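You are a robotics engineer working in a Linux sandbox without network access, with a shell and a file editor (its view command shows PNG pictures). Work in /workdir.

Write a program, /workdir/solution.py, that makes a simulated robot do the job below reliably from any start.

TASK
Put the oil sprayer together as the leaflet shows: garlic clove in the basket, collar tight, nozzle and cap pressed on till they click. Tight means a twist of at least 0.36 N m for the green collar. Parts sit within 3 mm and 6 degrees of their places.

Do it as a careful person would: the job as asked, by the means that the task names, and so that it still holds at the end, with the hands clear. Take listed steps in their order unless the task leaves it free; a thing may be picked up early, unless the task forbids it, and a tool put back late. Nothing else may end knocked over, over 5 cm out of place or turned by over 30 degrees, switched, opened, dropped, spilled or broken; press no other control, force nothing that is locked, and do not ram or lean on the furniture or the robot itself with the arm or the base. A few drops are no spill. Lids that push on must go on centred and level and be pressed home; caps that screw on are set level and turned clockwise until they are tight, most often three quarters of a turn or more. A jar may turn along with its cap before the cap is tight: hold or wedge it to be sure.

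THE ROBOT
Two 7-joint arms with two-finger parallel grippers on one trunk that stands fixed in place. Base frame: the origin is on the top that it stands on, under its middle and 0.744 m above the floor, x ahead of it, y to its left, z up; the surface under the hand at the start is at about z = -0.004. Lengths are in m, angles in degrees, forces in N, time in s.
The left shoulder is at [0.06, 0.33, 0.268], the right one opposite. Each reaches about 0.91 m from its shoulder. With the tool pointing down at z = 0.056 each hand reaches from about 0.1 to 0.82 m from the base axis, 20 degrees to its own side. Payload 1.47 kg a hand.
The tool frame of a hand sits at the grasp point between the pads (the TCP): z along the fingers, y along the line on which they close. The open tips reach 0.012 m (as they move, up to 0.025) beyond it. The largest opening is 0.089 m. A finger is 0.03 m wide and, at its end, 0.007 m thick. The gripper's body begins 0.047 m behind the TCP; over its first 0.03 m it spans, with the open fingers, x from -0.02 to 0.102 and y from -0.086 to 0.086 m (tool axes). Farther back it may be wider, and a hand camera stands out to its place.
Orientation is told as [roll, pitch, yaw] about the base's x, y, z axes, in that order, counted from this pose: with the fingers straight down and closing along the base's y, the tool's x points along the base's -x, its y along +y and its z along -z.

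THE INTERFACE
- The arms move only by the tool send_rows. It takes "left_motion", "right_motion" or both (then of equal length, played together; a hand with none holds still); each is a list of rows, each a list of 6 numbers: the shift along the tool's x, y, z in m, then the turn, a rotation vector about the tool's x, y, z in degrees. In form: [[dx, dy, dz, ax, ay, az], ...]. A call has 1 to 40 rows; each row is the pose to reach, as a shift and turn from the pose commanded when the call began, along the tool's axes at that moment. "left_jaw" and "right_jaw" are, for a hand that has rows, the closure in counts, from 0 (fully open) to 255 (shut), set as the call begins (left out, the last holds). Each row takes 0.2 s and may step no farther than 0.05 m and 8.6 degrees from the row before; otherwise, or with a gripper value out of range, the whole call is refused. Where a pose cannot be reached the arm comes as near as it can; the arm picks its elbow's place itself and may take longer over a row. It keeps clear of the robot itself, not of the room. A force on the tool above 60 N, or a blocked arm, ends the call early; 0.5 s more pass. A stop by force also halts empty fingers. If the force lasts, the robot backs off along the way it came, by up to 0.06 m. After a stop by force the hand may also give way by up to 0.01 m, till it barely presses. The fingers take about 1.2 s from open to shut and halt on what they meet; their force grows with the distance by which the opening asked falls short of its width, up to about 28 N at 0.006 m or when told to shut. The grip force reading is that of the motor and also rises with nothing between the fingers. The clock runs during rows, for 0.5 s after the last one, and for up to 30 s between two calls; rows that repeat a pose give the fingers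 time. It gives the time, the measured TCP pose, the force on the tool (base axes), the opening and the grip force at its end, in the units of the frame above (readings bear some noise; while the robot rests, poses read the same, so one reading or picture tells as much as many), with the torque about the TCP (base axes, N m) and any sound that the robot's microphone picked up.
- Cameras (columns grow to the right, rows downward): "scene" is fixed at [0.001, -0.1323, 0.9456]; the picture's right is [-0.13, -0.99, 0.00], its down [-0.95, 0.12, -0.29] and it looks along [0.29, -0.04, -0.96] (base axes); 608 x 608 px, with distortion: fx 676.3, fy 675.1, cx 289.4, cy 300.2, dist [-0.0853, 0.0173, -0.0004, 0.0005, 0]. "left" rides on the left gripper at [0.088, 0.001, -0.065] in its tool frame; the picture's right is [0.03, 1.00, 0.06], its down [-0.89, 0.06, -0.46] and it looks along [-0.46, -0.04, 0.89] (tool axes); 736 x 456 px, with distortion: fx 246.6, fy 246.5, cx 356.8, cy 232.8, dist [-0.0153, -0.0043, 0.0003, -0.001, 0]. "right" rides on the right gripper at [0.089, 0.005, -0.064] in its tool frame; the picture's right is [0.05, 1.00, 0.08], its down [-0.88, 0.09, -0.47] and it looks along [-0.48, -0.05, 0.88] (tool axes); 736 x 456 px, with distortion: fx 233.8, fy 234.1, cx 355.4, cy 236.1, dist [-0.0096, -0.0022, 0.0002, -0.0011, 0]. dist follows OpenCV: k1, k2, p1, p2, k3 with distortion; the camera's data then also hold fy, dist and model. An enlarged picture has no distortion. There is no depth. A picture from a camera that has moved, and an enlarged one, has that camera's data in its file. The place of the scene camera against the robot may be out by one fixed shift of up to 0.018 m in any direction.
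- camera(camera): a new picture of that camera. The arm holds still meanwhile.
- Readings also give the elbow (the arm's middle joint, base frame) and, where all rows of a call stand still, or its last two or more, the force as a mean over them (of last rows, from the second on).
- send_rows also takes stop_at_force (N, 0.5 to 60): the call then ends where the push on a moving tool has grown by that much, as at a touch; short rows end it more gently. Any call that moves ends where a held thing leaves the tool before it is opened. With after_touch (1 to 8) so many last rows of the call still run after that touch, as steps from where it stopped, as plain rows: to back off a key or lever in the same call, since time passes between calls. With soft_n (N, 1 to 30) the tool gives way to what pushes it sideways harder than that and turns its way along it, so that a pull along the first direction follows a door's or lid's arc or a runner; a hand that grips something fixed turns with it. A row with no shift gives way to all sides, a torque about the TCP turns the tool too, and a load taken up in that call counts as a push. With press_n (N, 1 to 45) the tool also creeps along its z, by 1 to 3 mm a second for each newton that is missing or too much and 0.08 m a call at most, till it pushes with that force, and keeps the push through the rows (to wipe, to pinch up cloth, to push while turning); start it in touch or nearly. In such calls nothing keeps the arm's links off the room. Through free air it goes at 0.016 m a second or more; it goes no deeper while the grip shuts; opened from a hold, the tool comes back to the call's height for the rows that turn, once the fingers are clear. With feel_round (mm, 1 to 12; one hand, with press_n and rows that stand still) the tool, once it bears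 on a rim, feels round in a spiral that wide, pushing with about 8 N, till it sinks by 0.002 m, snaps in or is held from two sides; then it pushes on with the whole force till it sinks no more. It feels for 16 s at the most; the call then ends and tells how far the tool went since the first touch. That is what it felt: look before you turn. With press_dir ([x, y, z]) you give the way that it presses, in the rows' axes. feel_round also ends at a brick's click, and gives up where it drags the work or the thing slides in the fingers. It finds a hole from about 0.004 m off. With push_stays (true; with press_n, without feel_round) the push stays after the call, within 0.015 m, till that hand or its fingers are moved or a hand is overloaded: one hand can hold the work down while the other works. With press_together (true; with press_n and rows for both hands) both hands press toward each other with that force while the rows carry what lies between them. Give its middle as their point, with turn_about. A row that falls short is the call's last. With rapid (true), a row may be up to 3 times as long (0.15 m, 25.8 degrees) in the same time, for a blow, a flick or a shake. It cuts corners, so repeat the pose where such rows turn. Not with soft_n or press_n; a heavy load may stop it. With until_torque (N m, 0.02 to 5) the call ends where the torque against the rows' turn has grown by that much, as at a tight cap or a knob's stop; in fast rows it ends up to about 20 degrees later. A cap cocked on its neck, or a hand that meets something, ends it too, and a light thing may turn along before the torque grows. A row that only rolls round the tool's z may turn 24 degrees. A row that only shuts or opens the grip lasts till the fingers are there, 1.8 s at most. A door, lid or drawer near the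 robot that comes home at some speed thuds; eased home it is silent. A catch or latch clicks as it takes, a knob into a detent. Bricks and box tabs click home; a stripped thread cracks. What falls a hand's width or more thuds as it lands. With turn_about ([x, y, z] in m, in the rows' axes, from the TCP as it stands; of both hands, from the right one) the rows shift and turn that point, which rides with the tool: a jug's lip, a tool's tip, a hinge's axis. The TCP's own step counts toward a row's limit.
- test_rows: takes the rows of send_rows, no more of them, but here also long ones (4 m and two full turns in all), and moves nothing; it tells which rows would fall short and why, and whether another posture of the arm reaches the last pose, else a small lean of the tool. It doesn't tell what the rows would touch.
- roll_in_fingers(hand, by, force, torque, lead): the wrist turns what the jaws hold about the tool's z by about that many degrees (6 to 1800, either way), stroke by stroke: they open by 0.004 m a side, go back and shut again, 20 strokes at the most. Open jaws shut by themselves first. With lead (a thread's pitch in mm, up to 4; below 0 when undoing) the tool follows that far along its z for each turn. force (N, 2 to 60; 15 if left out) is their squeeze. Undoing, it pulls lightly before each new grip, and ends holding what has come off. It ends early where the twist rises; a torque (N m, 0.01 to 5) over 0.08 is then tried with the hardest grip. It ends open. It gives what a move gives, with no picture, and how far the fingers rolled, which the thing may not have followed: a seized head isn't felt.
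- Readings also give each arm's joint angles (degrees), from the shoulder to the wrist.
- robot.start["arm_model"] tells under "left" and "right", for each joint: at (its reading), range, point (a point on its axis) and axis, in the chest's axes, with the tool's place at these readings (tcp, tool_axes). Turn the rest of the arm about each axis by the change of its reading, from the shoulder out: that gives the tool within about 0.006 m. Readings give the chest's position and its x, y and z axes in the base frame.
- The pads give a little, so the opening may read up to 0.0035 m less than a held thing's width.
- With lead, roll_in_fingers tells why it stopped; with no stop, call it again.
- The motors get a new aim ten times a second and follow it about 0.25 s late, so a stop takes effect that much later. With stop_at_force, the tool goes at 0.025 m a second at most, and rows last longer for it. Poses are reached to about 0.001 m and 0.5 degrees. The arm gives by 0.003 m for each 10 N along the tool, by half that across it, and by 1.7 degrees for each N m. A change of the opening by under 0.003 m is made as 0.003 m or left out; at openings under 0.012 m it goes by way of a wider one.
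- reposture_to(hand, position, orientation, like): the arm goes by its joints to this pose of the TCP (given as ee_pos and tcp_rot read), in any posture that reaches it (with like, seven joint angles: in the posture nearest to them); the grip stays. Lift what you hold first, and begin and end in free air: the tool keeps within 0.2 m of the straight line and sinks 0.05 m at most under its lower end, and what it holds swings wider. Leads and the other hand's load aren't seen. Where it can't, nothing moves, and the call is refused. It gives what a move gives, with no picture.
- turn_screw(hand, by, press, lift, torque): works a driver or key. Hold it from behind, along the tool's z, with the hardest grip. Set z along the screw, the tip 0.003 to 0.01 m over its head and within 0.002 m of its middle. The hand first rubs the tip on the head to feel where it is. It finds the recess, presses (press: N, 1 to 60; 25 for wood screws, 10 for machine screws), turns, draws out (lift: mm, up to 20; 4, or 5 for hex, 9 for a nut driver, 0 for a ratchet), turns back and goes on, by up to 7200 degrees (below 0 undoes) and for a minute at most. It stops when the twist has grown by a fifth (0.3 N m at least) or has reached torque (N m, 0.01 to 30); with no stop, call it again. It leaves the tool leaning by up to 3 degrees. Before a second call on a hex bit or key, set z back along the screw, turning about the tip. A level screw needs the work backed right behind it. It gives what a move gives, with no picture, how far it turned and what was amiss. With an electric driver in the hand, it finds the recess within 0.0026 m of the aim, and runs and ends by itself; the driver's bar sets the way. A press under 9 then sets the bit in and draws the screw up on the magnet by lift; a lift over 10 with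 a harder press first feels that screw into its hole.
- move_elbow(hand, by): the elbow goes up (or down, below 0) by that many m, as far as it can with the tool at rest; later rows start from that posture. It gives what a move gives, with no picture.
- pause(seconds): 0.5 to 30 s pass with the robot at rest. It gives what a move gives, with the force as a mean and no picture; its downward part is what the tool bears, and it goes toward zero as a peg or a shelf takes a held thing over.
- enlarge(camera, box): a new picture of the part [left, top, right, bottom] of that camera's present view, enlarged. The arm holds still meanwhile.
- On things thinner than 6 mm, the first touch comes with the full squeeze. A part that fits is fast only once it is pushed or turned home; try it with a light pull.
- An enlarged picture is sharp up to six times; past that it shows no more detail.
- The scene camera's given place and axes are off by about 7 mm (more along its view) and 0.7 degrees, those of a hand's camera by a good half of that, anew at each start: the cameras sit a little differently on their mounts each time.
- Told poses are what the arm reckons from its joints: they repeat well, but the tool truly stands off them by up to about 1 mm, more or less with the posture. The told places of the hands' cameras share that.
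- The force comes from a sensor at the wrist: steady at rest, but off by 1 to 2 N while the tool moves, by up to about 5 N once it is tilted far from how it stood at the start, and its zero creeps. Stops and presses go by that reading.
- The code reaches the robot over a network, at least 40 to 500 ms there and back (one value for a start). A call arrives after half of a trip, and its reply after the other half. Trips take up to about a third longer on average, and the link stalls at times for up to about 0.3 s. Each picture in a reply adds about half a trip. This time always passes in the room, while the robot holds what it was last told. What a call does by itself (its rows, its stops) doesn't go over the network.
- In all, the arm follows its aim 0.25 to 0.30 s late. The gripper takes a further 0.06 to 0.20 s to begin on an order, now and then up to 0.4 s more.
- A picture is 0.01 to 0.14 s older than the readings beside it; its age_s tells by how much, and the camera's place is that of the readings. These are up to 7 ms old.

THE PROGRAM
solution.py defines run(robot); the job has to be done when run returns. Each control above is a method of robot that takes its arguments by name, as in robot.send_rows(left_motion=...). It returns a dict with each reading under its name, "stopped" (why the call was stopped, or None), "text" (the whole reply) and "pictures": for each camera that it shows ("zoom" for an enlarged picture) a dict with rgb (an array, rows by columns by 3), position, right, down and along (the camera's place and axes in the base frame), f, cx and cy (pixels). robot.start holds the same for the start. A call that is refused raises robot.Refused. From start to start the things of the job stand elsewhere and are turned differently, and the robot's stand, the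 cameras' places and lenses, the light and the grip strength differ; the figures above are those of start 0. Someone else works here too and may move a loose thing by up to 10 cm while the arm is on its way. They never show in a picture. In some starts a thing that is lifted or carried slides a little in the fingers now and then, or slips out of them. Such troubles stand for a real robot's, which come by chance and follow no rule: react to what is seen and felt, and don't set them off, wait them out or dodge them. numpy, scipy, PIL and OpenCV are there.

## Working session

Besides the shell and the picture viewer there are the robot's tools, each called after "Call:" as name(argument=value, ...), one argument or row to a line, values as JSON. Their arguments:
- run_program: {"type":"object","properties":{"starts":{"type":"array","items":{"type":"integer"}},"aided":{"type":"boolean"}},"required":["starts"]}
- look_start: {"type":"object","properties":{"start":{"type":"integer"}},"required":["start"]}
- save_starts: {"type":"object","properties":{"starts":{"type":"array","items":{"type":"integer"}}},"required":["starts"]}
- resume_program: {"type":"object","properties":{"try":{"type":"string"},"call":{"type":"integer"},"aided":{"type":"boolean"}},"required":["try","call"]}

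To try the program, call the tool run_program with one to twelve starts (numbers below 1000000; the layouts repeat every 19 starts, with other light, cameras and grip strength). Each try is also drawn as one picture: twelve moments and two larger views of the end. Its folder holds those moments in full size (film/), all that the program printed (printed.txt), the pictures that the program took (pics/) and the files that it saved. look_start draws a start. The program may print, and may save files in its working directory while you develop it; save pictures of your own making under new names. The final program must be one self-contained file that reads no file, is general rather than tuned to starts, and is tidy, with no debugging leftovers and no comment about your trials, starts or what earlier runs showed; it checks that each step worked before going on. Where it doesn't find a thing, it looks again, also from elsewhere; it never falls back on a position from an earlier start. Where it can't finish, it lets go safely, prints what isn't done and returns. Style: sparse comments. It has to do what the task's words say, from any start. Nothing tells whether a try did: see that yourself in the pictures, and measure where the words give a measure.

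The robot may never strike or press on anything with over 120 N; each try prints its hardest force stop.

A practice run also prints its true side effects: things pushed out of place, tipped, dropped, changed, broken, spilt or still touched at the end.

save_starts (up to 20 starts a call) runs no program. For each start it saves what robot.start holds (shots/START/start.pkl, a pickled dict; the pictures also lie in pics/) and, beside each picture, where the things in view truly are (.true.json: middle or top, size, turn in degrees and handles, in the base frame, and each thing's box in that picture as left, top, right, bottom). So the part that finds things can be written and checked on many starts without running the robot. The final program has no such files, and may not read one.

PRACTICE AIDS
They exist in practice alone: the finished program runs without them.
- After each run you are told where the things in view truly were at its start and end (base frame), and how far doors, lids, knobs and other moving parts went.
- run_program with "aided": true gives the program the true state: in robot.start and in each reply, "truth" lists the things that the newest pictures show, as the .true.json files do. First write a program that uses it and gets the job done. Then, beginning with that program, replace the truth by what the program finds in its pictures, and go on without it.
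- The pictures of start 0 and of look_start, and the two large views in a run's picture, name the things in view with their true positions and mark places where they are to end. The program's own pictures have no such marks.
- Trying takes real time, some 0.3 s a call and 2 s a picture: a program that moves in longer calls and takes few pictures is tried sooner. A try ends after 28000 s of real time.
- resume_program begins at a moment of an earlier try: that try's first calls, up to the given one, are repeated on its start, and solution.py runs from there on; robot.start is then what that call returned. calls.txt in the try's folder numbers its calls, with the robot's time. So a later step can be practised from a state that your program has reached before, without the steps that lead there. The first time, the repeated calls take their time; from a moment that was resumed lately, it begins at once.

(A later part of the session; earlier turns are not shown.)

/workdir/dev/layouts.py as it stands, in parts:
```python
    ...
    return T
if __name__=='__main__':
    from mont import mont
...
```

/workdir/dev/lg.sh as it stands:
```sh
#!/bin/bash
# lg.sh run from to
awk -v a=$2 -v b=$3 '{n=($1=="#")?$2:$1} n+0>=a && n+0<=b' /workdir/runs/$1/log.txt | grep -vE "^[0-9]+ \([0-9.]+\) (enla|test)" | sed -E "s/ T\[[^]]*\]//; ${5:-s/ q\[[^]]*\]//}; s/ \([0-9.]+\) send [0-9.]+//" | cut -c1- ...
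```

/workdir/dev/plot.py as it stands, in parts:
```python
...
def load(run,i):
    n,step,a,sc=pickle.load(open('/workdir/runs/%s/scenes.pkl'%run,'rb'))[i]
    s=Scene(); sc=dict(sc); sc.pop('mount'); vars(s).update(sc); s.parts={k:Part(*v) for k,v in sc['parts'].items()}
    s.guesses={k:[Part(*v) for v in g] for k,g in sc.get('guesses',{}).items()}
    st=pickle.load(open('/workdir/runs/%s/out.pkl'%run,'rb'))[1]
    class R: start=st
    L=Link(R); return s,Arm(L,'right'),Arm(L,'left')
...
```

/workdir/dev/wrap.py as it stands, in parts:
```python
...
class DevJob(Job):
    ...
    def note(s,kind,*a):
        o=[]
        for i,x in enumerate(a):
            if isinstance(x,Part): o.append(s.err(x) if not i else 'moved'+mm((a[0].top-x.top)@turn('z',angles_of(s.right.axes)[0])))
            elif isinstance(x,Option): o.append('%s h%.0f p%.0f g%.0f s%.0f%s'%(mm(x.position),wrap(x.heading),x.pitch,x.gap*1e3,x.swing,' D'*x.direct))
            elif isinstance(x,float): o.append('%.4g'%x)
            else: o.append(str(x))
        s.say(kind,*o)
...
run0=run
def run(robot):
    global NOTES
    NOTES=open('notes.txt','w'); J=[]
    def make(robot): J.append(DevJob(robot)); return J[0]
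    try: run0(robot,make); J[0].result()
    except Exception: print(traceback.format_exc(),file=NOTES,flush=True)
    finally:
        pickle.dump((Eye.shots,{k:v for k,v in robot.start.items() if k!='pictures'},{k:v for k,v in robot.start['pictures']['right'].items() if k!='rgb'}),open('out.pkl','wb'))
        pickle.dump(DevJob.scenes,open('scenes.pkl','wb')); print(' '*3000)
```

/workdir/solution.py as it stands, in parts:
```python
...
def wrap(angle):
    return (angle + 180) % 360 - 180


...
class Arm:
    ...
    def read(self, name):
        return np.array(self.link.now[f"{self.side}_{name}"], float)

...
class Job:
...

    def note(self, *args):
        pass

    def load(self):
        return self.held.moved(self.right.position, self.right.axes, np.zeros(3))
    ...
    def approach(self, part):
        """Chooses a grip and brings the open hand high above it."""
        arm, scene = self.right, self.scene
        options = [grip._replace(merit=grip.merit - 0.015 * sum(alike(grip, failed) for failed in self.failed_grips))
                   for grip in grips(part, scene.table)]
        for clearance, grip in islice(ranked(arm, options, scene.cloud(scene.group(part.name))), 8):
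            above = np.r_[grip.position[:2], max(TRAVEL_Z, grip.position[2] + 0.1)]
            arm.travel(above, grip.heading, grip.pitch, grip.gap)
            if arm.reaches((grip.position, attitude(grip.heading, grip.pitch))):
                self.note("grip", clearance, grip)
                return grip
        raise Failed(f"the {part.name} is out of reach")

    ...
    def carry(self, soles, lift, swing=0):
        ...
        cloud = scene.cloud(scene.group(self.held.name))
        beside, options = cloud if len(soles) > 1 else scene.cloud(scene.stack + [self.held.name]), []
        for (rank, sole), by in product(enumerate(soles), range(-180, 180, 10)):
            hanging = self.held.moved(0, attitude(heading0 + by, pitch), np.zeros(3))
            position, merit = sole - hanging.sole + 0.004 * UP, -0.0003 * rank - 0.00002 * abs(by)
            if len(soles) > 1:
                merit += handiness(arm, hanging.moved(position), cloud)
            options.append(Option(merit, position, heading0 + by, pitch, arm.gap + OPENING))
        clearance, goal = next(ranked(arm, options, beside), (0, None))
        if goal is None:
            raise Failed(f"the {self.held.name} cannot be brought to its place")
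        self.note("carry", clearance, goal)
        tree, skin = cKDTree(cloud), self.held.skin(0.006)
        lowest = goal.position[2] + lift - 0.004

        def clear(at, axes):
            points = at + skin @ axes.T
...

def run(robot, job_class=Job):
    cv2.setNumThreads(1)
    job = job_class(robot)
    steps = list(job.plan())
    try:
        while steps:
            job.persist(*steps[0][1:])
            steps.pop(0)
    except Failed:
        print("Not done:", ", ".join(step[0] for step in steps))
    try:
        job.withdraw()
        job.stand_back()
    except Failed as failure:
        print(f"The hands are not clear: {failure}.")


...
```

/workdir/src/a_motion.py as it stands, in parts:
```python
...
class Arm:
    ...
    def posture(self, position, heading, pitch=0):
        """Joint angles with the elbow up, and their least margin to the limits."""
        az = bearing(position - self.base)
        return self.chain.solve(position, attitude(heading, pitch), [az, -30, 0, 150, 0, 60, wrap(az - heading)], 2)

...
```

```bash
cd /workdir && dev/lg.sh 031_start52 232 240 150; dev/lg.sh 031_start54 176 181 150; dev/lg.sh 031_start54 223 228 150;  dev/lg.sh 031_start61 156 170 150; n=$(grep -m1 "STEP install seal" runs/032_start82/notes.txt | cut -d' ' -f1); dev/lg.sh 032_start82 $((n+4)) $((n+10)) 150; grep -h SURVEY runs/031_start5[24]/notes.txt runs/031_start61/notes.txt runs/032_start82/notes.txt| cut -c1-60 | awk '!s[$5]++'
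```

```text
# 232 confirm seal k1.005 tilt 179.8 (180) err[0.7 -0.3 -0.8] 0.6304
233 r [280.0 -540.3 25.7] [-0.1 -25.1 119.9] F[0.1 -0.7 -0.9] g53.2   seal 280 -540 3 y-77.0 t180
234 r [280.1 -540.5 26.3] [-0.1 -25.0 120.3] F[-0.5 -0.2 1.2] g40.5   seal 280 -540 3 y-77.0 t179
# 234 carry 0.025 [259.4 -572.0 19.2] h30 p71 g53 s0
235 r [279.8 -539.6 46.3] [-0.1 -25.0 120.3] F[0.3 -0.3 -0.6] g39.9   seal 280 -539 21 y-77.0 t177
236 r [278.6 -543.0 46.4] [0.1 -16.6 128.1] F[0.6 -0.6 -0.6] g0.0 row 2: the held thing left the tool  seal 270 -550 3 y-59.0 t180
# 236 TROUBLE the part slipped out of the fingers
237 r [278.7 -542.8 46.4] [0.1 -16.5 128.1] F[0.6 -0.5 -0.8] g12.1   seal 270 -550 3 y-59.0 t180
238 r [278.7 -543.0 300.1] [0.2 -16.5 128.0] F[0.3 -0.4 -0.3] g12.1   seal 270 -550 3 y-59.0 t180
239 r [320.3 -530.0 300.3] [0.0 0.0 90.2] F[0.3 -0.4 -0.6] g12.1   seal 270 -550 3 y-59.0 t180
240 (0.7) came  seal 270 -550 3 y-59.0 t180
# 240 END bottle t0 basket t0 seal t180 pump t0 collar t0 nozzle t90 cap t0
# 176 confirm seal k1.010 tilt 179.9 (178) err[0.7 0.8 -0.6] 0.6049
177 r [382.3 -289.2 28.0] [-0.2 -30.1 120.1] F[-0.1 -0.3 -0.5] g53.6   seal 380 -287 5 y-95.0 t178
178 r [382.4 -289.5 29.2] [-0.2 -30.1 120.1] F[-2.1 0.3 4.4] g40.4   seal 381 -287 5 y-95.0 t180
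# 178 carry 0.025 [220.9 -536.1 23.4] h40 p66 g52 s0
179 r [382.4 -288.9 73.2] [-0.1 -29.7 120.0] F[-0.3 0.3 -0.4] g11.6 row 3: the held thing left the tool  seal 383 -286 5 y-86.0 t180
# 179 TROUBLE the part slipped out of the fingers
180 r [382.3 -288.9 73.2] [0.0 -29.8 120.0] F[-0.1 -0.1 -0.8] g24.0   seal 383 -286 5 y-86.0 t180
181 r [381.2 -289.0 300.0] [0.0 -29.8 120.0] F[-0.5 -0.3 -0.4] g24.0   seal 383 -286 5 y-86.0 t180
# 223 confirm seal k1.012 tilt 179.9 (180) err[-0.2 0.3 -0.8] 0.605
224 r [385.3 -289.0 27.6] [-0.1 -35.2 120.3] F[-0.4 0.0 -0.6] g54.0   seal 383 -286 5 y-86.0 t180
225 r [385.1 -289.4 28.9] [0.0 -35.2 119.8] F[-1.4 -0.2 2.8] g40.8   seal 383 -286 5 y-86.0 t180
# 225 carry 0.025 [218.3 -532.4 24.9] h30 p61 g53 s0
226 r [384.4 -289.2 75.7] [-0.1 -35.0 119.9] F[-0.7 -0.2 -0.3] g0.0 row 3: the held thing left the tool  seal 381 -283 5 y-83.0 t180
# 226 TROUBLE the part slipped out of the fingers
227 r [384.6 -289.2 75.7] [-0.2 -35.0 120.1] F[-0.6 -0.1 -0.4] g12.0   seal 381 -283 5 y-83.0 t180
228 r [384.2 -289.3 300.4] [-0.2 -34.9 120.1] F[-0.2 -0.3 -0.6] g12.0   seal 381 -283 5 y-83.0 t180
# 156 confirm seal k1.010 tilt 179.8 (180) err[-1.2 0.8 0.2] 0.5849
157 r [373.2 -434.4 28.0] [-0.4 -29.9 20.2] F[0.2 0.0 -0.5] g54.0   seal 374 -434 5 y-74.0 t180
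158 r [372.8 -434.4 28.6] [-0.1 -29.8 20.3] F[-0.8 1.1 3.4] g41.1   seal 374 -433 5 y-75.0 t179
# 158 carry 0.01507 [308.0 -477.8 24.2] h-110 p66 g53 s0
159 r [373.4 -434.6 63.2] [-0.1 -29.8 20.3] F[0.2 0.0 -0.6] g41.1   seal 374 -434 40 y-75.0 t179
160 r [307.5 -477.7 63.3] [-0.7 66.3 69.4] F[0.4 0.4 -0.4] g40.8   seal 298 -500 63 y-20.0 t84
161 r [308.4 -477.6 45.2] [-0.7 66.2 69.3] F[0.3 -0.2 -0.1] g40.8   seal 299 -500 45 y-20.0 t84
# 162 held seal k0.996 tilt 84.0 (84) err[0.1 0.5 -0.4] 0.5051 moved[0.7 -0.6 -0.6]
163 r [308.8 -477.9 35.5] [-0.7 66.2 69.3] F[0.3 0.0 0.0] g40.8   seal 299 -501 35 y-20.0 t84
164 r [308.8 -477.9 35.6] [-0.7 66.2 69.3] F[0.2 0.0 0.0] g40.8   seal 299 -500 35 y-20.0 t84
165 r [309.4 -477.2 35.5] [-0.7 66.2 69.3] F[0.3 -0.1 -0.2] g40.8   seal 300 -500 35 y-20.0 t84
166 r [309.1 -477.1 23.5] [-0.6 66.3 69.3] F[-0.3 0.1 1.1] g40.8 row 4: touch  seal 299 -500 23 y-20.0 t84
167 r [308.9 -476.9 23.7] [-0.5 66.4 69.4] F[-1.0 0.6 1.2] g43.2   seal 299 -497 20 y-18.0 t80
168 r [308.9 -476.9 23.7] [-0.4 66.4 69.5] F[0.3 0.2 -0.2] g53.1   seal 306 -478 5 y-5.0 t0
169 r [308.5 -477.7 86.2] [-0.4 66.3 69.5] F[0.5 0.1 -0.3] g53.1   seal 306 -478 5 y-5.0 t0
170 r [308.0 -477.9 229.8] [-0.4 66.3 69.5] F[0.3 0.0 0.2] g53.1   seal 306 -478 5 y-5.0 t0
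# 79 confirm seal k0.975 tilt 0.0 (0) err[0.8 0.9 1.7] 0.7048
80 r [241.5 1.4 46.8] [-0.1 0.3 -119.7] F[0.2 -0.1 0.0] g51.9   seal 242 0 -3 y-109.0 t0
# 81 confirm seal k0.973 tilt 0.0 (0) err[1.3 0.5 1.6] 0.7267
82 r [242.8 1.0 21.8] [-0.1 -0.2 -120.1] F[0.4 -0.1 -0.3] g51.9   seal 242 0 -3 y-109.0 t0
83 r [242.6 0.8 21.7] [-0.1 -0.2 -120.1] F[0.2 0.0 -0.1] g39.2   seal 242 -1 -1 y-108.0 t0
# 83 carry 0.025 [205.6 -138.6 137.8] h60 p-0 g51 s0
84 r [241.9 0.6 167.9] [-0.1 -0.2 -120.1] F[0.4 0.0 -0.2] g39.2   seal 241 -1 145 y-108.0 t0
85 r [205.2 -138.0 166.1] [0.3 0.0 -120.0] F[0.2 0.5 0.0] g39.2   seal 205 -139 143 y-108.0 t0
30 173s SURVEY table -0.0026 k 1.006 true -0.0030 1.017 miss
28 174s SURVEY table -0.0013 k 1.018 true -0.0010 1.017 miss
28 192s SURVEY table -0.0003 k 1.010 true 0.0000 1.017 missi
29 260s SURVEY table -0.0091 k 0.976 true -0.0080 0.992 miss
```

```bash
cd /workdir && grep -H "carry.* p[4-7][0-9] " runs/031_*/notes.txt | sed -E 's/runs.031_start//; s/.notes.txt//' | while read l; do r=${l%%:*}; n=$(echo ${l#*:} | cut -d' ' -f1); echo "$l" | cut -c1-80 | tr '\n' ' '; dev/lg.sh 031_start$r $((n+1)) $((n+9)) 250 's/x//' | grep -E "touch|body" | head -1 | grep -oE "q\[.*" | cut -c1-60; echo; done | grep -v '^$' > /tmp/pc.txt; cat > /tmp/fk.py <<'E'
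import sys,re; sys.path[:0]=['/workdir/dev']
from plot import *
s,r,l=load('032_start83',0)
for L in open('/tmp/pc.txt'):
    m=re.search(r'\[([-\d. ]+)\] h(\S+) p(\S+)',L); p=np.array(m[1].split(),float)/1000
    print(L.strip(),r.posture(p,float(m[2]),float(m[3]))[0].round().astype(int))
E
python /tmp/fk.py
```

```text
51:164 1123s carry 0.01616 [244.1 -607.9 45.0] h-108 p58 g51 s0 q[-122 -49 102 163 -54 12 146] row 4: touch  pump 240 -620 2 [-27   7   0 160 -90  57 164]
51:229 1391s carry 0.025 [223.2 -631.4 48.2] h-109 p43 g52 s0 q[-45 -1 -2 160 -93 37 149] row 4: touch  pump 220 -640 28 y [-47  -2   0 161 -92  37 148]
51:324 1545s carry 0.0159 [163.0 -595.4 14.2] h42 p70 g28 s0 q[19 -66 -123 128 -10 72 -127] row 4: touch  nozzle 181 -580 [ -99   37    0  125   37   84 -169]
51:333 1562s carry 0.001091 [357.1 -541.2 14.1] h82 p70 g28 s0 q[67 -80 -120 103 -10 87 -121] row 1: touch  nozzle 360 -520 [ -59   47    0  105   36   93 -163]
51:341 1581s carry 0.0009899 [341.0 -602.0 12.0] h92 p76 g28 s0 q[77 -83 -120 82 -15 106 -126] row 2: touch  nozzle 340 -579 [ -62   62    0   78   27  111 -162]
52:234 1283s carry 0.025 [259.4 -572.0 19.2] h30 p71 g53 s0 [ -88   31    0  138   59   76 -170]
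54:133 890s carry 0.02118 [322.3 -369.4 75.2] h-102 p52 g45 s0 q[-33 9 56 149 -49 74 163] row 4: touch  basket 263 -125 54 [ 23   4   0 151 -43  69 158]
54:178 982s carry 0.025 [220.9 -536.1 23.4] h40 p66 g52 s0 [ -89   25    0  142   47   74 -170]
54:225 1315s carry 0.025 [218.3 -532.4 24.9] h30 p61 g53 s0 [ -91   18    0  151   55   67 -170]
54:270 1521s carry 0.025 [218.8 -532.2 24.5] h30 p61 g53 s0 [ -91   18    0  151   55   67 -170]
56:192 1264s carry 0.025 [290.3 -600.2 70.0] h0 p59 g69 s0 q[-31 6 -46 158 94 62 -160] row 4: touch  bottle 300 -601 57 [ -77    3    0  159   91   57 -158]
56:277 1448s carry 0.01598 [200.6 -669.0 20.3] h157 p70 g28 s0 q[-175 -102 100 91 38 110 108] row 4: touch  nozzle 180 -661 [-50  52   0  93 -26 102 164]
56:286 1472s carry 0.01742 [168.1 -578.5 20.3] h57 p70 g28 s0 q[-66 -78 6 181 -62 21 74]  {'right hand out of reach, appro [ -92   38    0  122   29   88 -170]
56:289 1487s carry 0.025 [159.9 -588.8 20.3] h23 p70 g28 s0 q[-65 -78 5 180 -61 22 73]  {'right hand out of reach, appro [-106   31    0  137   48   78 -170]
56:341 1665s carry 0.01651 [396.2 -498.8 19.2] h-80 p55 g28 s0 q[-117 -34 115 152 -78 25 159] row 3: touch  nozzle 399 -519 [ -3  16   0 150 -93  53 163]
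56:348 1690s carry 0.01401 [388.3 -401.7 19.5] h-60 p55 g28 s0 q[-95 -27 112 159 -91 29 170] row 3: touch  nozzle 400 -420 [ 14  11   0 159 -99  53 168]
56:374 1737s carry 0.01546 [256.2 -178.2 20.1] h-80 p70 g28 s0 q[55 35 12 128 -35 88 175] row 4: touch  nozzle 260 -199 12 [ 67  34   0 129 -31  84 171]
56:380 1752s carry 0.02354 [192.8 -100.1 20.0] h-70 p70 g28 s0 q[72 39 11 120 -30 92 175] row 4: touch  nozzle 200 -120 12 [ 83  39   0 120 -25  90 170]
57:129 874s carry 0.025 [207.3 -511.3 30.6] h-130 p54 g54 s0 q[10 9 -22 160 -53 57 166] row 4: touch  cap 200 -519 17 y-4 [-12   7   0 160 -55  61 167]
57:156 936s carry 0.025 [207.4 -511.2 29.4] h-130 p55 g53 s0 q[19 11 -30 160 -51 57 165] row 4: touch  cap 199 -520 15 y- [-12   8   0 159 -55  61 168]
59:114 853s carry 0.01686 [405.7 -431.9 47.6] h116 p63 g49 s0 q[-18 43 -19 102 34 100 -171] row 4: touch  pump 399 -420 31 [ -34   41    0  103   26   95 -163]
61:158 1170s carry 0.01507 [308.0 -477.8 24.2] h-110 p66 g53 s0 q[-21 28 28 144 -66 82 175] row 4: touch  seal 299 -500 23 y [  8  24   0 146 -59  71 170]
61:206 1275s carry 0.025 [208.1 -550.5 38.1] h-130 p55 g65 s0 q[-61 11 40 158 -67 66 168] row 4: touch  collar 200 -559 26 [-20   7   0 158 -62  61 165]
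61:230 1330s carry 0.01885 [204.6 -554.6 29.7] h-130 p55 g64 s0 q[-56 13 34 157 -68 66 169] row 4: touch  collar 200 -561 16 [-21   9   0 158 -64  60 166]
```

```bash
cd /workdir && grep -n "LEVELLING\|rest_left\|release_bottle\|park_left\|LEFT_PARK" src/*.py && cat > dev/build.py <<'E'
import re,sys,glob
def build():
    out=[]
    for f in sorted(glob.glob('/workdir/src/[a-z]_*.py')):
        out.append(re.sub(r'^from [a-z]_\w+ import \*\n+','',open(f).read()).rstrip('\n'))
    return '\n\n\n'.join(out)+'\n'
def clean(s):
    s=re.sub(r'\n *self\.note\(.*\)(?=\n)','',s).replace('    def note(self, *args):\n        pass\n\n','')
    for a,b in (('def run(robot, job_class=Job):','def run(robot):'),('job_class(robot)','Job(robot)'),
                ('for clearance, grip in islice','for _, grip in islice'),('clearance, goal = next(','_, goal = next(')):
        assert a in s,a; s=s.replace(a,b)
    assert '.note(' not in s
    return s
if __name__=='__main__':
    s=build()
    if len(sys.argv)>1: s+='\n\n'+open('/workdir/dev/wrap.py').read()+''.join('\n'+open(f).read() for f in sys.argv[2:])
    else: s=clean(s)
    compile(s,'solution.py','exec')
    open('/workdir/solution.py','w').write(s); print(s.count('\n'),'lines')
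E
python dev/build.py; python -m pyflakes solution.py 2>&1 | head
```

```text
src/f_job.py:11:LEVELLING = np.array([[44, -53, -35, 126, -28, 100, -164], [10, -6, 23, 118, 38, 90, -140],
src/f_job.py:402:        left.pass_through(LEVELLING)
src/f_job.py:410:    def rest_left(self):
src/f_job.py:416:            left.go(*left.chain.forward(LEVELLING[-1])[:2])
src/f_job.py:418:        left.pass_through(LEVELLING[::-1])
src/f_job.py:458:        self.rest_left()
src/f_job.py:474:        self.rest_left()
1664 lines
python3.13: No module named pyflakes
```

```bash
cd /workdir && python dev/build.py dev
```

```text
1760 lines
```

Call:
run_program(
  starts=[91,92,93,97,98,99,100,102,103,104,108,114],
  aided=true,
)

```text
start 91: the program ran to its end; ended at 584 s after 303 calls; force stops 0; side effects: none; picture: runs/033_start91/film.png
truly, at the start (base frame, m): garlic oil bottle middle [0.301, -0.407, 0.047], turned 88.0 degrees; infuser basket middle [0.388, -0.354, 0.042], turned -158.0 degrees; peeled garlic clove middle [0.294, -0.151, -0.002], turned 90.0 degrees; blue seal middle [0.304, -0.321, -0.004], turned -66.0 degrees; white pump middle [0.444, -0.199, 0.029], turned 173.0 degrees; green collar middle [0.317, -0.507, 0.006], turned 33.0 degrees; green nozzle middle [0.443, -0.566, -0.001], turned -146.0 degrees; steel cap middle [0.431, -0.415, 0.01], turned 84.0 degrees; threaded spindle middle [0.44, -0.114, 0.05], turned 89.0 degrees; oil sprayer leaflet middle [0.604, -0.379, 0.117], turned -94.0 degrees; bronze press head middle [0.339, -0.032, 0.006], turned 96.0 degrees; spindle holder middle [0.44, -0.114, 0.007], turned -91.0 degrees; black thumb nut middle [0.373, -0.142, 0.0], turned 77.0 degrees; red hand grip middle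 [0.469, -0.03, -0.002], turned -45.0 degrees; bronze washer middle [0.311, -0.104, -0.006], turned -89.0 degrees; pasta press stand middle [0.399, 0.11, 0.03], turned -54.0 degrees
truly, at the end (base frame, m): garlic oil bottle middle [0.304, -0.407, 0.047], turned 89.0 degrees; infuser basket middle [0.303, -0.407, 0.055], turned -161.0 degrees; peeled garlic clove middle [0.304, -0.407, 0.015], turned -15.0 degrees; blue seal middle [0.304, -0.407, 0.105], turned -71.0 degrees; white pump middle [0.304, -0.407, 0.106], turned 169.0 degrees; green collar middle [0.304, -0.407, 0.116], turned 44.0 degrees; green nozzle middle [0.443, -0.566, -0.001], turned -146.0 degrees; steel cap middle [0.431, -0.415, 0.01], turned 84.0 degrees; white piston middle [0.369, 0.353, 0.005], turned -118.0 degrees; oil sprayer leaflet middle [0.604, -0.379, 0.117], turned -94.0 degrees; fettuccine die middle [0.347, 0.235, -0.001], turned -90.0 degrees; pump holder middle [0.432, -0.226, 0.001], turned -105.0 degrees

start 92: the program ran to its end; ended at 588 s after 300 calls; force stops 0; side effects: none; picture: runs/033_start92/film.png
truly, at the start (base frame, m): garlic oil bottle middle [0.271, -0.215, 0.059], turned -105.0 degrees; infuser basket middle [0.263, -0.125, 0.054], turned 88.0 degrees; peeled garlic clove middle [0.453, -0.258, 0.006], turned -60.0 degrees; blue seal middle [0.323, -0.328, 0.005], turned -111.0 degrees; white pump middle [0.434, -0.143, 0.035], turned 71.0 degrees; green collar middle [0.303, -0.419, 0.015], turned -102.0 degrees; green nozzle middle [0.332, -0.487, 0.008], turned -164.0 degrees; steel cap middle [0.383, -0.463, 0.019], turned 88.0 degrees; threaded spindle middle [0.398, -0.048, 0.059], turned 89.0 degrees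; pasta press leaflet middle [0.566, 0.128, 0.132], turned -94.0 degrees; spindle holder middle [0.398, -0.048, 0.015], turned -91.0 degrees; red hand grip middle [0.401, 0.045, 0.006], turned -106.0 degrees; black thumb nut middle [0.33, -0.014, 0.008], turned 92.0 degrees; bronze press head middle [0.292, 0.044, 0.014], turned 89.0 degrees; pump holder middle [0.363, -0.176, 0.028], turned -66.0 degrees; bronze washer middle [0.274, -0.049, 0.002], turned -96.0 degrees
truly, at the end (base frame, m): garlic oil bottle middle [0.275, -0.215, 0.059], turned -106.0 degrees; infuser basket middle [0.275, -0.215, 0.068], turned 52.0 degrees; peeled garlic clove middle [0.278, -0.217, 0.025], turned -129.0 degrees; blue seal middle [0.275, -0.215, 0.122], turned -115.0 degrees; white pump middle [0.274, -0.215, 0.123], turned 67.0 degrees; green collar middle [0.275, -0.215, 0.133], turned -101.0 degrees; green nozzle middle [0.332, -0.487, 0.008], turned -164.0 degrees; steel cap middle [0.383, -0.463, 0.019], turned 88.0 degrees; white piston middle [0.324, 0.429, 0.015], turned -126.0 degrees; fettuccine die middle [0.306, 0.334, 0.008], turned -133.0 degrees; oil sprayer leaflet middle [0.577, -0.315, 0.132], turned -92.0 degrees; gas ring leaflet middle [0.572, -0.766, 0.132], turned -91.0 degrees; pasta press stand middle [0.332, 0.173, 0.037], turned -91.0 degrees; pump holder middle [0.363, -0.176, 0.028], turned -66.0 degrees

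start 93: the program ran to its end; ended at 753 s after 374 calls; force stops 0; side effects: none; picture: runs/033_start93/film.png
truly, at the start (base frame, m): garlic oil bottle middle [0.281, -0.15, 0.057], turned 48.0 degrees; infuser basket middle [0.255, -0.35, 0.051], turned 94.0 degrees; peeled garlic clove middle [0.383, -0.366, 0.005], turned 13.0 degrees; blue seal middle [0.444, -0.136, 0.003], turned 179.0 degrees; white pump middle [0.452, -0.343, 0.033], turned 32.0 degrees; green collar middle [0.359, -0.46, 0.014], turned -172.0 degrees; green nozzle middle [0.269, -0.273, 0.006], turned 59.0 degrees; steel cap middle [0.309, -0.415, 0.017], turned -115.0 degrees; threaded spindle middle [0.412, -0.018, 0.053], turned 68.0 degrees; oil sprayer leaflet middle [0.597, -0.272, 0.131], turned -88.0 degrees; black thumb nut middle [0.341, 0.004, 0.006], turned 60.0 degrees; bronze washer middle [0.291, -0.051, 0.0], turned -43.0 degrees; spindle holder middle [0.412, -0.018, 0.013], turned -112.0 degrees; gas ring leaflet middle [0.603, -0.723, 0.131], turned -88.0 degrees; pump holder middle [0.367, -0.176, 0.009], turned -91.0 degrees; bronze press head middle [0.279, 0.086, 0.012], turned 103.0 degrees
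truly, at the end (base frame, m): garlic oil bottle middle [0.285, -0.151, 0.057], turned 47.0 degrees; infuser basket middle [0.285, -0.151, 0.065], turned 134.0 degrees; peeled garlic clove middle [0.288, -0.154, 0.023], turned 37.0 degrees; blue seal middle [0.285, -0.15, 0.119], turned 55.0 degrees; white pump middle [0.285, -0.15, 0.12], turned 10.0 degrees; green collar middle [0.285, -0.151, 0.129], turned -172.0 degrees; green nozzle middle [0.269, -0.273, 0.006], turned 59.0 degrees; steel cap middle [0.309, -0.415, 0.017], turned -115.0 degrees; fettuccine die middle [0.315, 0.36, 0.005], turned -128.0 degrees; white piston middle [0.222, 0.405, 0.013], turned -64.0 degrees; gas ring leaflet middle [0.603, -0.723, 0.131], turned -88.0 degrees; pasta press stand middle [0.37, 0.199, 0.038], turned -89.0 degrees; oil sprayer leaflet middle [0.597, -0.272, 0.131], turned -88.0 degrees; pasta press leaflet middle [0.575, 0.166, 0.131], turned -88.0 degrees

start 97: the program ran to its end; ended at 565 s after 301 calls; force stops 0; side effects: none; picture: runs/033_start97/film.png
truly, at the start (base frame, m): garlic oil bottle middle [0.274, -0.29, 0.054], turned -97.0 degrees; infuser basket middle [0.425, -0.178, 0.049], turned 86.0 degrees; peeled garlic clove middle [0.336, -0.257, 0.004], turned 153.0 degrees; blue seal middle [0.289, -0.107, 0.002], turned -108.0 degrees; white pump middle [0.427, -0.4, 0.031], turned 11.0 degrees; green collar middle [0.428, -0.307, 0.013], turned 107.0 degrees; green nozzle middle [0.287, -0.176, 0.005], turned -38.0 degrees; steel cap middle [0.31, -0.344, 0.016], turned -18.0 degrees; threaded spindle middle [0.382, -0.022, 0.057], turned 110.0 degrees; spindle holder middle [0.382, -0.022, 0.013],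 turned -70.0 degrees; black thumb nut middle [0.316, -0.044, 0.006], turned 69.0 degrees; pump holder middle [0.366, -0.155, 0.008], turned -87.0 degrees; bronze washer middle [0.295, 0.017, 0.0], turned -117.0 degrees; red hand grip middle [0.386, 0.097, 0.004], turned -128.0 degrees; bronze press head middle [0.277, 0.081, 0.012], turned 93.0 degrees; oil sprayer leaflet middle [0.577, -0.236, 0.121], turned -83.0 degrees
truly, at the end (base frame, m): garlic oil bottle middle [0.281, -0.289, 0.054], turned -96.0 degrees; infuser basket middle [0.281, -0.289, 0.062], turned 87.0 degrees; peeled garlic clove middle [0.278, -0.291, 0.024], turned -116.0 degrees; blue seal middle [0.281, -0.289, 0.113], turned -108.0 degrees; white pump middle [0.281, -0.289, 0.114], turned 31.0 degrees; green collar middle [0.281, -0.289, 0.124], turned -163.0 degrees; green nozzle middle [0.287, -0.176, 0.005], turned -38.0 degrees; steel cap middle [0.31, -0.344, 0.016], turned -18.0 degrees; white piston middle [0.283, 0.432, 0.013], turned -107.0 degrees; fettuccine die middle [0.224, 0.328, 0.005], turned -86.0 degrees; pasta press stand middle [0.309, 0.212, 0.036], turned -87.0 degrees; gas ring leaflet middle [0.608, -0.71, 0.121], turned -87.0 degrees; pasta press leaflet middle [0.567, 0.179, 0.121], turned -87.0 degrees; oil sprayer leaflet middle [0.577, -0.236, 0.121], turned -83.0 degrees

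start 98: the program ran to its end; ended at 773 s after 396 calls; force stops 0; side effects: none; picture: runs/033_start98/film.png
truly, at the start (base frame, m): garlic oil bottle middle [0.235, -0.237, 0.052], turned 99.0 degrees; infuser basket middle [0.28, -0.062, 0.046], turned 75.0 degrees; peeled garlic clove middle [0.27, -0.316, 0.003], turned -24.0 degrees; blue seal middle [0.295, -0.266, 0.001], turned 105.0 degrees; white pump middle [0.355, -0.262, 0.03], turned 161.0 degrees; green collar middle [0.393, -0.332, 0.011], turned -14.0 degrees; green nozzle middle [0.388, -0.398, 0.004], turned -42.0 degrees; steel cap middle [0.249, -0.448, 0.015], turned 89.0 degrees; threaded spindle middle [0.413, 0.014, 0.052], turned 67.0 degrees; spindle holder middle [0.413, 0.014, 0.011], turned -113.0 degrees; black thumb nut middle [0.347, 0.05, 0.005], turned 73.0 degrees; pump holder middle [0.388, -0.139, 0.007], turned -104.0 degrees; red hand grip middle [0.406, 0.11, 0.004], turned -95.0 degrees; pasta press leaflet middle [0.588, 0.187, 0.135], turned -93.0 degrees; oil sprayer leaflet middle [0.562, -0.262, 0.135], turned -93.0 degrees; bronze press head middle [0.3, 0.106, 0.01], turned 93.0 degrees
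truly, at the end (base frame, m): garlic oil bottle middle [0.241, -0.175, 0.052], turned 99.0 degrees; infuser basket middle [0.241, -0.175, 0.06], turned 66.0 degrees; peeled garlic clove middle [0.239, -0.177, 0.02], turned -50.0 degrees; blue seal middle [0.241, -0.175, 0.109], turned -176.0 degrees; white pump middle [0.241, -0.175, 0.11], turned 161.0 degrees; green collar middle [0.241, -0.175, 0.119], turned -15.0 degrees; green nozzle middle [0.388, -0.398, 0.004], turned -42.0 degrees; steel cap middle [0.249, -0.448, 0.015], turned 89.0 degrees; gas ring leaflet middle [0.537, -0.702, 0.135], turned -93.0 degrees; fettuccine die middle [0.326, 0.384, 0.004], turned -137.0 degrees; white piston middle [0.319, 0.509, 0.01], turned -72.0 degrees; pasta press stand middle [0.335, 0.257, 0.039], turned -95.0 degrees; oil sprayer leaflet middle [0.562, -0.262, 0.135], turned -93.0 degrees; pasta press leaflet middle [0.588, 0.187, 0.135], turned -93.0 degrees

start 99: the program ran to its end; ended at 724 s after 305 calls; force stops 0; side effects: none; picture: runs/033_start99/film.png
truly, at the start (base frame, m): garlic oil bottle middle [0.213, -0.194, 0.06], turned 109.0 degrees; infuser basket middle [0.409, -0.057, 0.054], turned 155.0 degrees; peeled garlic clove middle [0.27, -0.069, 0.007], turned 5.0 degrees; blue seal middle [0.325, -0.394, 0.005], turned 177.0 degrees; white pump middle [0.397, -0.185, 0.036], turned 45.0 degrees; green collar middle [0.188, -0.261, 0.016], turned 32.0 degrees; green nozzle middle [0.319, -0.317, 0.008], turned -168.0 degrees; steel cap middle [0.334, -0.245, 0.02], turned 94.0 degrees; threaded spindle middle [0.396, 0.109, 0.058], turned 98.0 degrees; oil sprayer leaflet middle [0.55, -0.194, 0.136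], turned -95.0 degrees; pump holder middle [0.345, -0.052, 0.011], turned -95.0 degrees; spindle holder middle [0.396, 0.109, 0.015], turned -82.0 degrees; black thumb nut middle [0.327, 0.091, 0.009], turned 102.0 degrees; bronze washer middle [0.274, 0.085, 0.002], turned -111.0 degrees; red hand grip middle [0.409, 0.199, 0.006], turned -118.0 degrees; pasta press leaflet middle [0.586, 0.254, 0.136], turned -95.0 degrees
truly, at the end (base frame, m): garlic oil bottle middle [0.214, -0.192, 0.06], turned 109.0 degrees; infuser basket middle [0.214, -0.193, 0.068], turned 151.0 degrees; peeled garlic clove middle [0.216, -0.189, 0.025], turned -11.0 degrees; blue seal middle [0.417, -0.334, 0.005], turned 140.0 degrees; white pump middle [0.397, -0.185, 0.036], turned 45.0 degrees; green collar middle [0.188, -0.261, 0.016], turned 32.0 degrees; green nozzle middle [0.319, -0.317, 0.008], turned -168.0 degrees; steel cap middle [0.334, -0.245, 0.02], turned 94.0 degrees; gas ring leaflet middle [0.497, -0.639, 0.136], turned -92.0 degrees; pasta press stand middle [0.335, 0.32, 0.04], turned -95.0 degrees; fettuccine die middle [0.262, 0.436, 0.008], turned -124.0 degrees; pasta press leaflet middle [0.586, 0.254, 0.136], turned -95.0 degrees; bronze press head middle [0.315, 0.181, 0.014], turned 59.0 degrees; red hand grip middle [0.409, 0.199, 0.006], turned -118.0 degrees; threaded spindle middle [0.396, 0.109, 0.058], turned 98.0 degrees

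start 100: the program ran to its end; ended at 661 s after 335 calls; force stops 0; side effects: none; picture: runs/033_start100/film.png
truly, at the start (base frame, m): garlic oil bottle middle [0.216, -0.291, 0.056], turned -94.0 degrees; infuser basket middle [0.332, -0.26, 0.05], turned -130.0 degrees; peeled garlic clove middle [0.409, -0.164, 0.002], turned 38.0 degrees; blue seal middle [0.229, -0.142, 0.0], turned -98.0 degrees; white pump middle [0.412, -0.35, 0.031], turned -139.0 degrees; green collar middle [0.237, -0.4, 0.011], turned 127.0 degrees; green nozzle middle [0.26, -0.483, 0.003], turned -104.0 degrees; steel cap middle [0.318, -0.355, 0.015], turned -8.0 degrees; threaded spindle middle [0.33, 0.01, 0.047], turned 101.0 degrees; spindle holder middle [0.33, 0.01, 0.009], turned -79.0 degrees; gas ring leaflet middle [0.596, -0.685, 0.133], turned -84.0 degrees; black thumb nut middle [0.267, 0.01, 0.003], turned 96.0 degrees; pump holder middle [0.333, -0.132, 0.006], turned -91.0 degrees; bronze washer middle [0.235, -0.045, -0.003], turned -58.0 degrees; red hand grip middle [0.313, 0.095, 0.002], turned -84.0 degrees; bronze press head middle [0.223, 0.086, 0.008], turned 96.0 degrees
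truly, at the end (base frame, m): garlic oil bottle middle [0.26, -0.2, 0.056], turned -94.0 degrees; infuser basket middle [0.26, -0.201, 0.065], turned -108.0 degrees; peeled garlic clove middle [0.263, -0.203, 0.021], turned 62.0 degrees; blue seal middle [0.26, -0.2, 0.12], turned -97.0 degrees; white pump middle [0.26, -0.2, 0.121], turned -139.0 degrees; green collar middle [0.26, -0.2, 0.13], turned 157.0 degrees; green nozzle middle [0.26, -0.483, 0.003], turned -104.0 degrees; steel cap middle [0.318, -0.355, 0.015], turned -8.0 degrees; white piston middle [0.245, 0.386, 0.01], turned -140.0 degrees; gas ring leaflet middle [0.596, -0.685, 0.133], turned -84.0 degrees; pasta press stand middle [0.3, 0.242, 0.036], turned -81.0 degrees; pasta press leaflet middle [0.506, 0.2, 0.133], turned -84.0 degrees; fettuccine die middle [0.16, 0.385, 0.003], turned -98.0 degrees; oil sprayer leaflet middle [0.552, -0.247, 0.133], turned -84.0 degrees

start 102: the program ran to its end; ended at 779 s after 366 calls; force stops 0; side effects: none; picture: runs/033_start102/film.png
truly, at the start (base frame, m): garlic oil bottle middle [0.296, -0.433, 0.051], turned 162.0 degrees; infuser basket middle [0.353, -0.513, 0.046], turned -16.0 degrees; peeled garlic clove middle [0.361, -0.334, -0.001], turned 31.0 degrees; blue seal middle [0.375, -0.237, -0.002], turned 27.0 degrees; white pump middle [0.185, -0.36, 0.028], turned -18.0 degrees; green collar middle [0.229, -0.587, 0.008], turned -175.0 degrees; green nozzle middle [0.258, -0.375, 0.001], turned -144.0 degrees; steel cap middle [0.229, -0.463, 0.012], turned 64.0 degrees; threaded spindle middle [0.318, -0.095, 0.052], turned 80.0 degrees; pasta press leaflet middle [0.486, 0.108, 0.131], turned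 -86.0 degrees; spindle holder middle [0.318, -0.095, 0.008], turned -100.0 degrees; red hand grip middle [0.3, 0.018, -0.001], turned -101.0 degrees; black thumb nut middle [0.242, -0.076, 0.001], turned 94.0 degrees; bronze press head middle [0.2, 0.001, 0.007], turned 94.0 degrees; bronze washer middle [0.207, -0.11, -0.006], turned -110.0 degrees; pasta press stand middle [0.266, 0.153, 0.036], turned -79.0 degrees
truly, at the end (base frame, m): garlic oil bottle middle [0.223, -0.156, 0.051], turned -137.0 degrees; infuser basket middle [0.223, -0.156, 0.06], turned 53.0 degrees; peeled garlic clove middle [0.222, -0.157, 0.017], turned -8.0 degrees; blue seal middle [0.223, -0.157, 0.113], turned 6.0 degrees; white pump middle [0.223, -0.156, 0.114], turned -19.0 degrees; green collar middle [0.223, -0.156, 0.124], turned -76.0 degrees; green nozzle middle [0.258, -0.375, 0.001], turned -144.0 degrees; steel cap middle [0.229, -0.463, 0.012], turned 64.0 degrees; oil sprayer leaflet middle [0.521, -0.34, 0.131], turned -86.0 degrees; white piston middle [0.188, 0.332, 0.008], turned -71.0 degrees; pump holder middle [0.298, -0.245, 0.02], turned -81.0 degrees; gas ring leaflet middle [0.539, -0.798, 0.131], turned -84.0 degrees; fettuccine die middle [0.157, 0.257, 0.0], turned -89.0 degrees; pasta press stand middle [0.266, 0.153, 0.036], turned -79.0 degrees; pasta press leaflet middle [0.486, 0.108, 0.131], turned -86.0 degrees

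start 103: the program ran to its end; ended at 701 s after 353 calls; force stops 0; side effects: none; picture: runs/033_start103/film.png
truly, at the start (base frame, m): garlic oil bottle middle [0.382, -0.486, 0.062], turned -31.0 degrees; infuser basket middle [0.383, -0.33, 0.056], turned -113.0 degrees; peeled garlic clove middle [0.239, -0.189, 0.006], turned -20.0 degrees; blue seal middle [0.21, -0.293, 0.005], turned -28.0 degrees; white pump middle [0.383, -0.207, 0.037], turned 121.0 degrees; green collar middle [0.219, -0.464, 0.016], turned -170.0 degrees; green nozzle middle [0.284, -0.413, 0.008], turned 157.0 degrees; steel cap middle [0.345, -0.408, 0.02], turned -28.0 degrees; oil sprayer leaflet middle [0.532, -0.374, 0.131], turned -89.0 degrees; threaded spindle middle [0.362, -0.128, 0.058], turned 90.0 degrees; pump holder middle [0.313, -0.254, 0.01], turned -89.0 degrees; bronze press head middle [0.258, -0.021, 0.014], turned 128.0 degrees; spindle holder middle [0.362, -0.128, 0.015], turned -90.0 degrees; pasta press leaflet middle [0.522, 0.076, 0.131], turned -89.0 degrees; red hand grip middle [0.345, 0.0, 0.006], turned -118.0 degrees; black thumb nut middle [0.286, -0.141, 0.008], turned 141.0 degrees
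truly, at the end (base frame, m): garlic oil bottle middle [0.281, -0.401, 0.062], turned -21.0 degrees; infuser basket middle [0.281, -0.401, 0.071], turned -111.0 degrees; peeled garlic clove middle [0.283, -0.405, 0.029], turned -15.0 degrees; blue seal middle [0.281, -0.4, 0.128], turned -29.0 degrees; white pump middle [0.281, -0.4, 0.13], turned 121.0 degrees; green collar middle [0.281, -0.401, 0.142], turned -170.0 degrees; green nozzle middle [0.28, -0.581, 0.008], turned 117.0 degrees; steel cap middle [0.345, -0.408, 0.02], turned -28.0 degrees; oil sprayer leaflet middle [0.532, -0.374, 0.131], turned -89.0 degrees; white piston middle [0.233, 0.359, 0.013], turned -125.0 degrees; fettuccine die middle [0.269, 0.277, 0.007], turned -77.0 degrees; pump holder middle [0.313, -0.254, 0.01], turned -89.0 degrees; gas ring leaflet middle [0.504, -0.828, 0.131], turned -89.0 degrees; pasta press stand middle [0.323, 0.136, 0.043], turned -92.0 degrees

start 104: the program ran to its end; ended at 681 s after 334 calls; force stops 0; side effects: none; picture: runs/033_start104/film.png
truly, at the start (base frame, m): garlic oil bottle middle [0.328, -0.412, 0.051], turned -98.0 degrees; infuser basket middle [0.423, -0.208, 0.045], turned 165.0 degrees; peeled garlic clove middle [0.332, -0.485, 0.0], turned -20.0 degrees; blue seal middle [0.255, -0.213, -0.002], turned -114.0 degrees; white pump middle [0.217, -0.407, 0.028], turned -154.0 degrees; green collar middle [0.185, -0.56, 0.009], turned -107.0 degrees; green nozzle middle [0.317, -0.354, 0.001], turned 35.0 degrees; steel cap middle [0.37, -0.591, 0.012], turned -92.0 degrees; oil sprayer leaflet middle [0.554, -0.385, 0.128], turned -96.0 degrees; threaded spindle middle [0.398, -0.102, 0.052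], turned 97.0 degrees; spindle holder middle [0.398, -0.102, 0.009], turned -83.0 degrees; bronze press head middle [0.332, 0.01, 0.008], turned 78.0 degrees; red hand grip middle [0.42, 0.002, 0.001], turned -70.0 degrees; black thumb nut middle [0.328, -0.094, 0.002], turned 41.0 degrees; pasta press leaflet middle [0.6, 0.062, 0.128], turned -96.0 degrees; bronze washer middle [0.274, -0.083, -0.004], turned -117.0 degrees
truly, at the end (base frame, m): garlic oil bottle middle [0.203, -0.138, 0.051], turned -99.0 degrees; infuser basket middle [0.204, -0.137, 0.059], turned 164.0 degrees; peeled garlic clove middle [0.203, -0.135, 0.018], turned 49.0 degrees; blue seal middle [0.203, -0.137, 0.11], turned -113.0 degrees; white pump middle [0.203, -0.138, 0.111], turned -154.0 degrees; green collar middle [0.203, -0.138, 0.122], turned -96.0 degrees; green nozzle middle [0.317, -0.354, 0.001], turned 35.0 degrees; steel cap middle [0.37, -0.591, 0.012], turned -92.0 degrees; oil sprayer leaflet middle [0.554, -0.385, 0.128], turned -96.0 degrees; white piston middle [0.31, 0.363, 0.009], turned -98.0 degrees; fettuccine die middle [0.266, 0.273, 0.001], turned -129.0 degrees; pump holder middle [0.334, -0.248, 0.004], turned -89.0 degrees; gas ring leaflet middle [0.511, -0.84, 0.128], turned -96.0 degrees; pasta press stand middle [0.393, 0.15, 0.033], turned -95.0 degrees

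start 108: the program ran to its end; ended at 729 s after 399 calls; force stops 0; side effects: none; picture: runs/033_start108/film.png
truly, at the start (base frame, m): garlic oil bottle middle [0.21, -0.275, 0.052], turned 2.0 degrees; infuser basket middle [0.372, -0.152, 0.047], turned 156.0 degrees; peeled garlic clove middle [0.303, -0.41, -0.001], turned 133.0 degrees; blue seal middle [0.213, -0.133, -0.003], turned -64.0 degrees; white pump middle [0.233, -0.371, 0.028], turned 8.0 degrees; green collar middle [0.352, -0.333, 0.008], turned -100.0 degrees; green nozzle middle [0.209, -0.438, 0.0], turned 78.0 degrees; steel cap middle [0.295, -0.487, 0.012], turned -55.0 degrees; threaded spindle middle [0.365, -0.04, 0.049], turned 78.0 degrees; spindle holder middle [0.365, -0.04, 0.007], turned -102.0 degrees; pasta press leaflet middle [0.523, 0.125, 0.119], turned -92.0 degrees; red hand grip middle [0.338, 0.054, -0.001], turned -114.0 degrees; black thumb nut middle [0.26, -0.008, 0.0], turned 80.0 degrees; pump holder middle [0.293, -0.191, 0.003], turned -92.0 degrees; bronze washer middle [0.223, -0.05, -0.006], turned -97.0 degrees; bronze press head middle [0.226, 0.053, 0.006], turned 88.0 degrees
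truly, at the end (base frame, m): garlic oil bottle middle [0.184, -0.122, 0.052], turned 2.0 degrees; infuser basket middle [0.184, -0.123, 0.061], turned -171.0 degrees; peeled garlic clove middle [0.182, -0.124, 0.018], turned -153.0 degrees; blue seal middle [0.184, -0.123, 0.116], turned -31.0 degrees; white pump middle [0.184, -0.123, 0.117], turned 1.0 degrees; green collar middle [0.184, -0.122, 0.127], turned -81.0 degrees; green nozzle middle [0.209, -0.438, 0.0], turned 78.0 degrees; steel cap middle [0.295, -0.487, 0.012], turned -55.0 degrees; oil sprayer leaflet middle [0.507, -0.341, 0.119], turned -91.0 degrees; gas ring leaflet middle [0.484, -0.764, 0.119], turned -92.0 degrees; white piston middle [0.171, 0.388, 0.006], turned -65.0 degrees; fettuccine die middle [0.161, 0.314, -0.001], turned -53.0 degrees; pasta press stand middle [0.282, 0.202, 0.031], turned -103.0 degrees; pump holder middle [0.293, -0.191, 0.003], turned -92.0 degrees

start 114: the program ran to its end; ended at 843 s after 377 calls; force stops 1, the hardest at 60 N; side effects: none; picture: runs/033_start114/film.png
truly, at the start (base frame, m): garlic oil bottle middle [0.246, -0.009, 0.055], turned 112.0 degrees; infuser basket middle [0.225, -0.135, 0.049], turned 9.0 degrees; peeled garlic clove middle [0.364, -0.38, 0.003], turned -146.0 degrees; blue seal middle [0.25, -0.31, 0.001], turned -92.0 degrees; white pump middle [0.308, -0.199, 0.031], turned -4.0 degrees; green collar middle [0.332, -0.261, 0.012], turned 171.0 degrees; green nozzle middle [0.44, 0.006, 0.004], turned 148.0 degrees; steel cap middle [0.2, -0.405, 0.015], turned -159.0 degrees; gas ring leaflet middle [0.48, -0.672, 0.12], turned -96.0 degrees; threaded spindle middle [0.403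, 0.063, 0.054], turned 116.0 degrees; oil sprayer leaflet middle [0.54, -0.242, 0.12], turned -95.0 degrees; spindle holder middle [0.403, 0.063, 0.011], turned -64.0 degrees; pasta press leaflet middle [0.569, 0.204, 0.12], turned -89.0 degrees; pump holder middle [0.372, -0.103, 0.007], turned -113.0 degrees; black thumb nut middle [0.326, 0.05, 0.005], turned 100.0 degrees; red hand grip middle [0.378, 0.15, 0.003], turned -95.0 degrees
truly, at the end (base frame, m): garlic oil bottle middle [0.281, -0.122, 0.055], turned 93.0 degrees; infuser basket middle [0.282, -0.122, 0.063], turned 21.0 degrees; peeled garlic clove middle [0.284, -0.126, 0.021], turned -160.0 degrees; blue seal middle [0.338, -0.389, 0.001], turned 115.0 degrees; white pump middle [0.308, -0.199, 0.031], turned -4.0 degrees; green collar middle [0.332, -0.261, 0.012], turned 171.0 degrees; green nozzle middle [0.44, 0.006, 0.004], turned 148.0 degrees; steel cap middle [0.2, -0.405, 0.015], turned -159.0 degrees; gas ring leaflet middle [0.48, -0.672, 0.12], turned -96.0 degrees; fettuccine die middle [0.288, 0.433, 0.003], turned -101.0 degrees; pasta press stand middle [0.337, 0.285, 0.037], turned -95.0 degrees; white piston middle [0.32, 0.551, 0.011], turned -72.0 degrees; oil sprayer leaflet middle [0.54, -0.242, 0.12], turned -95.0 degrees; pasta press leaflet middle [0.569, 0.204, 0.12], turned -89.0 degrees
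```

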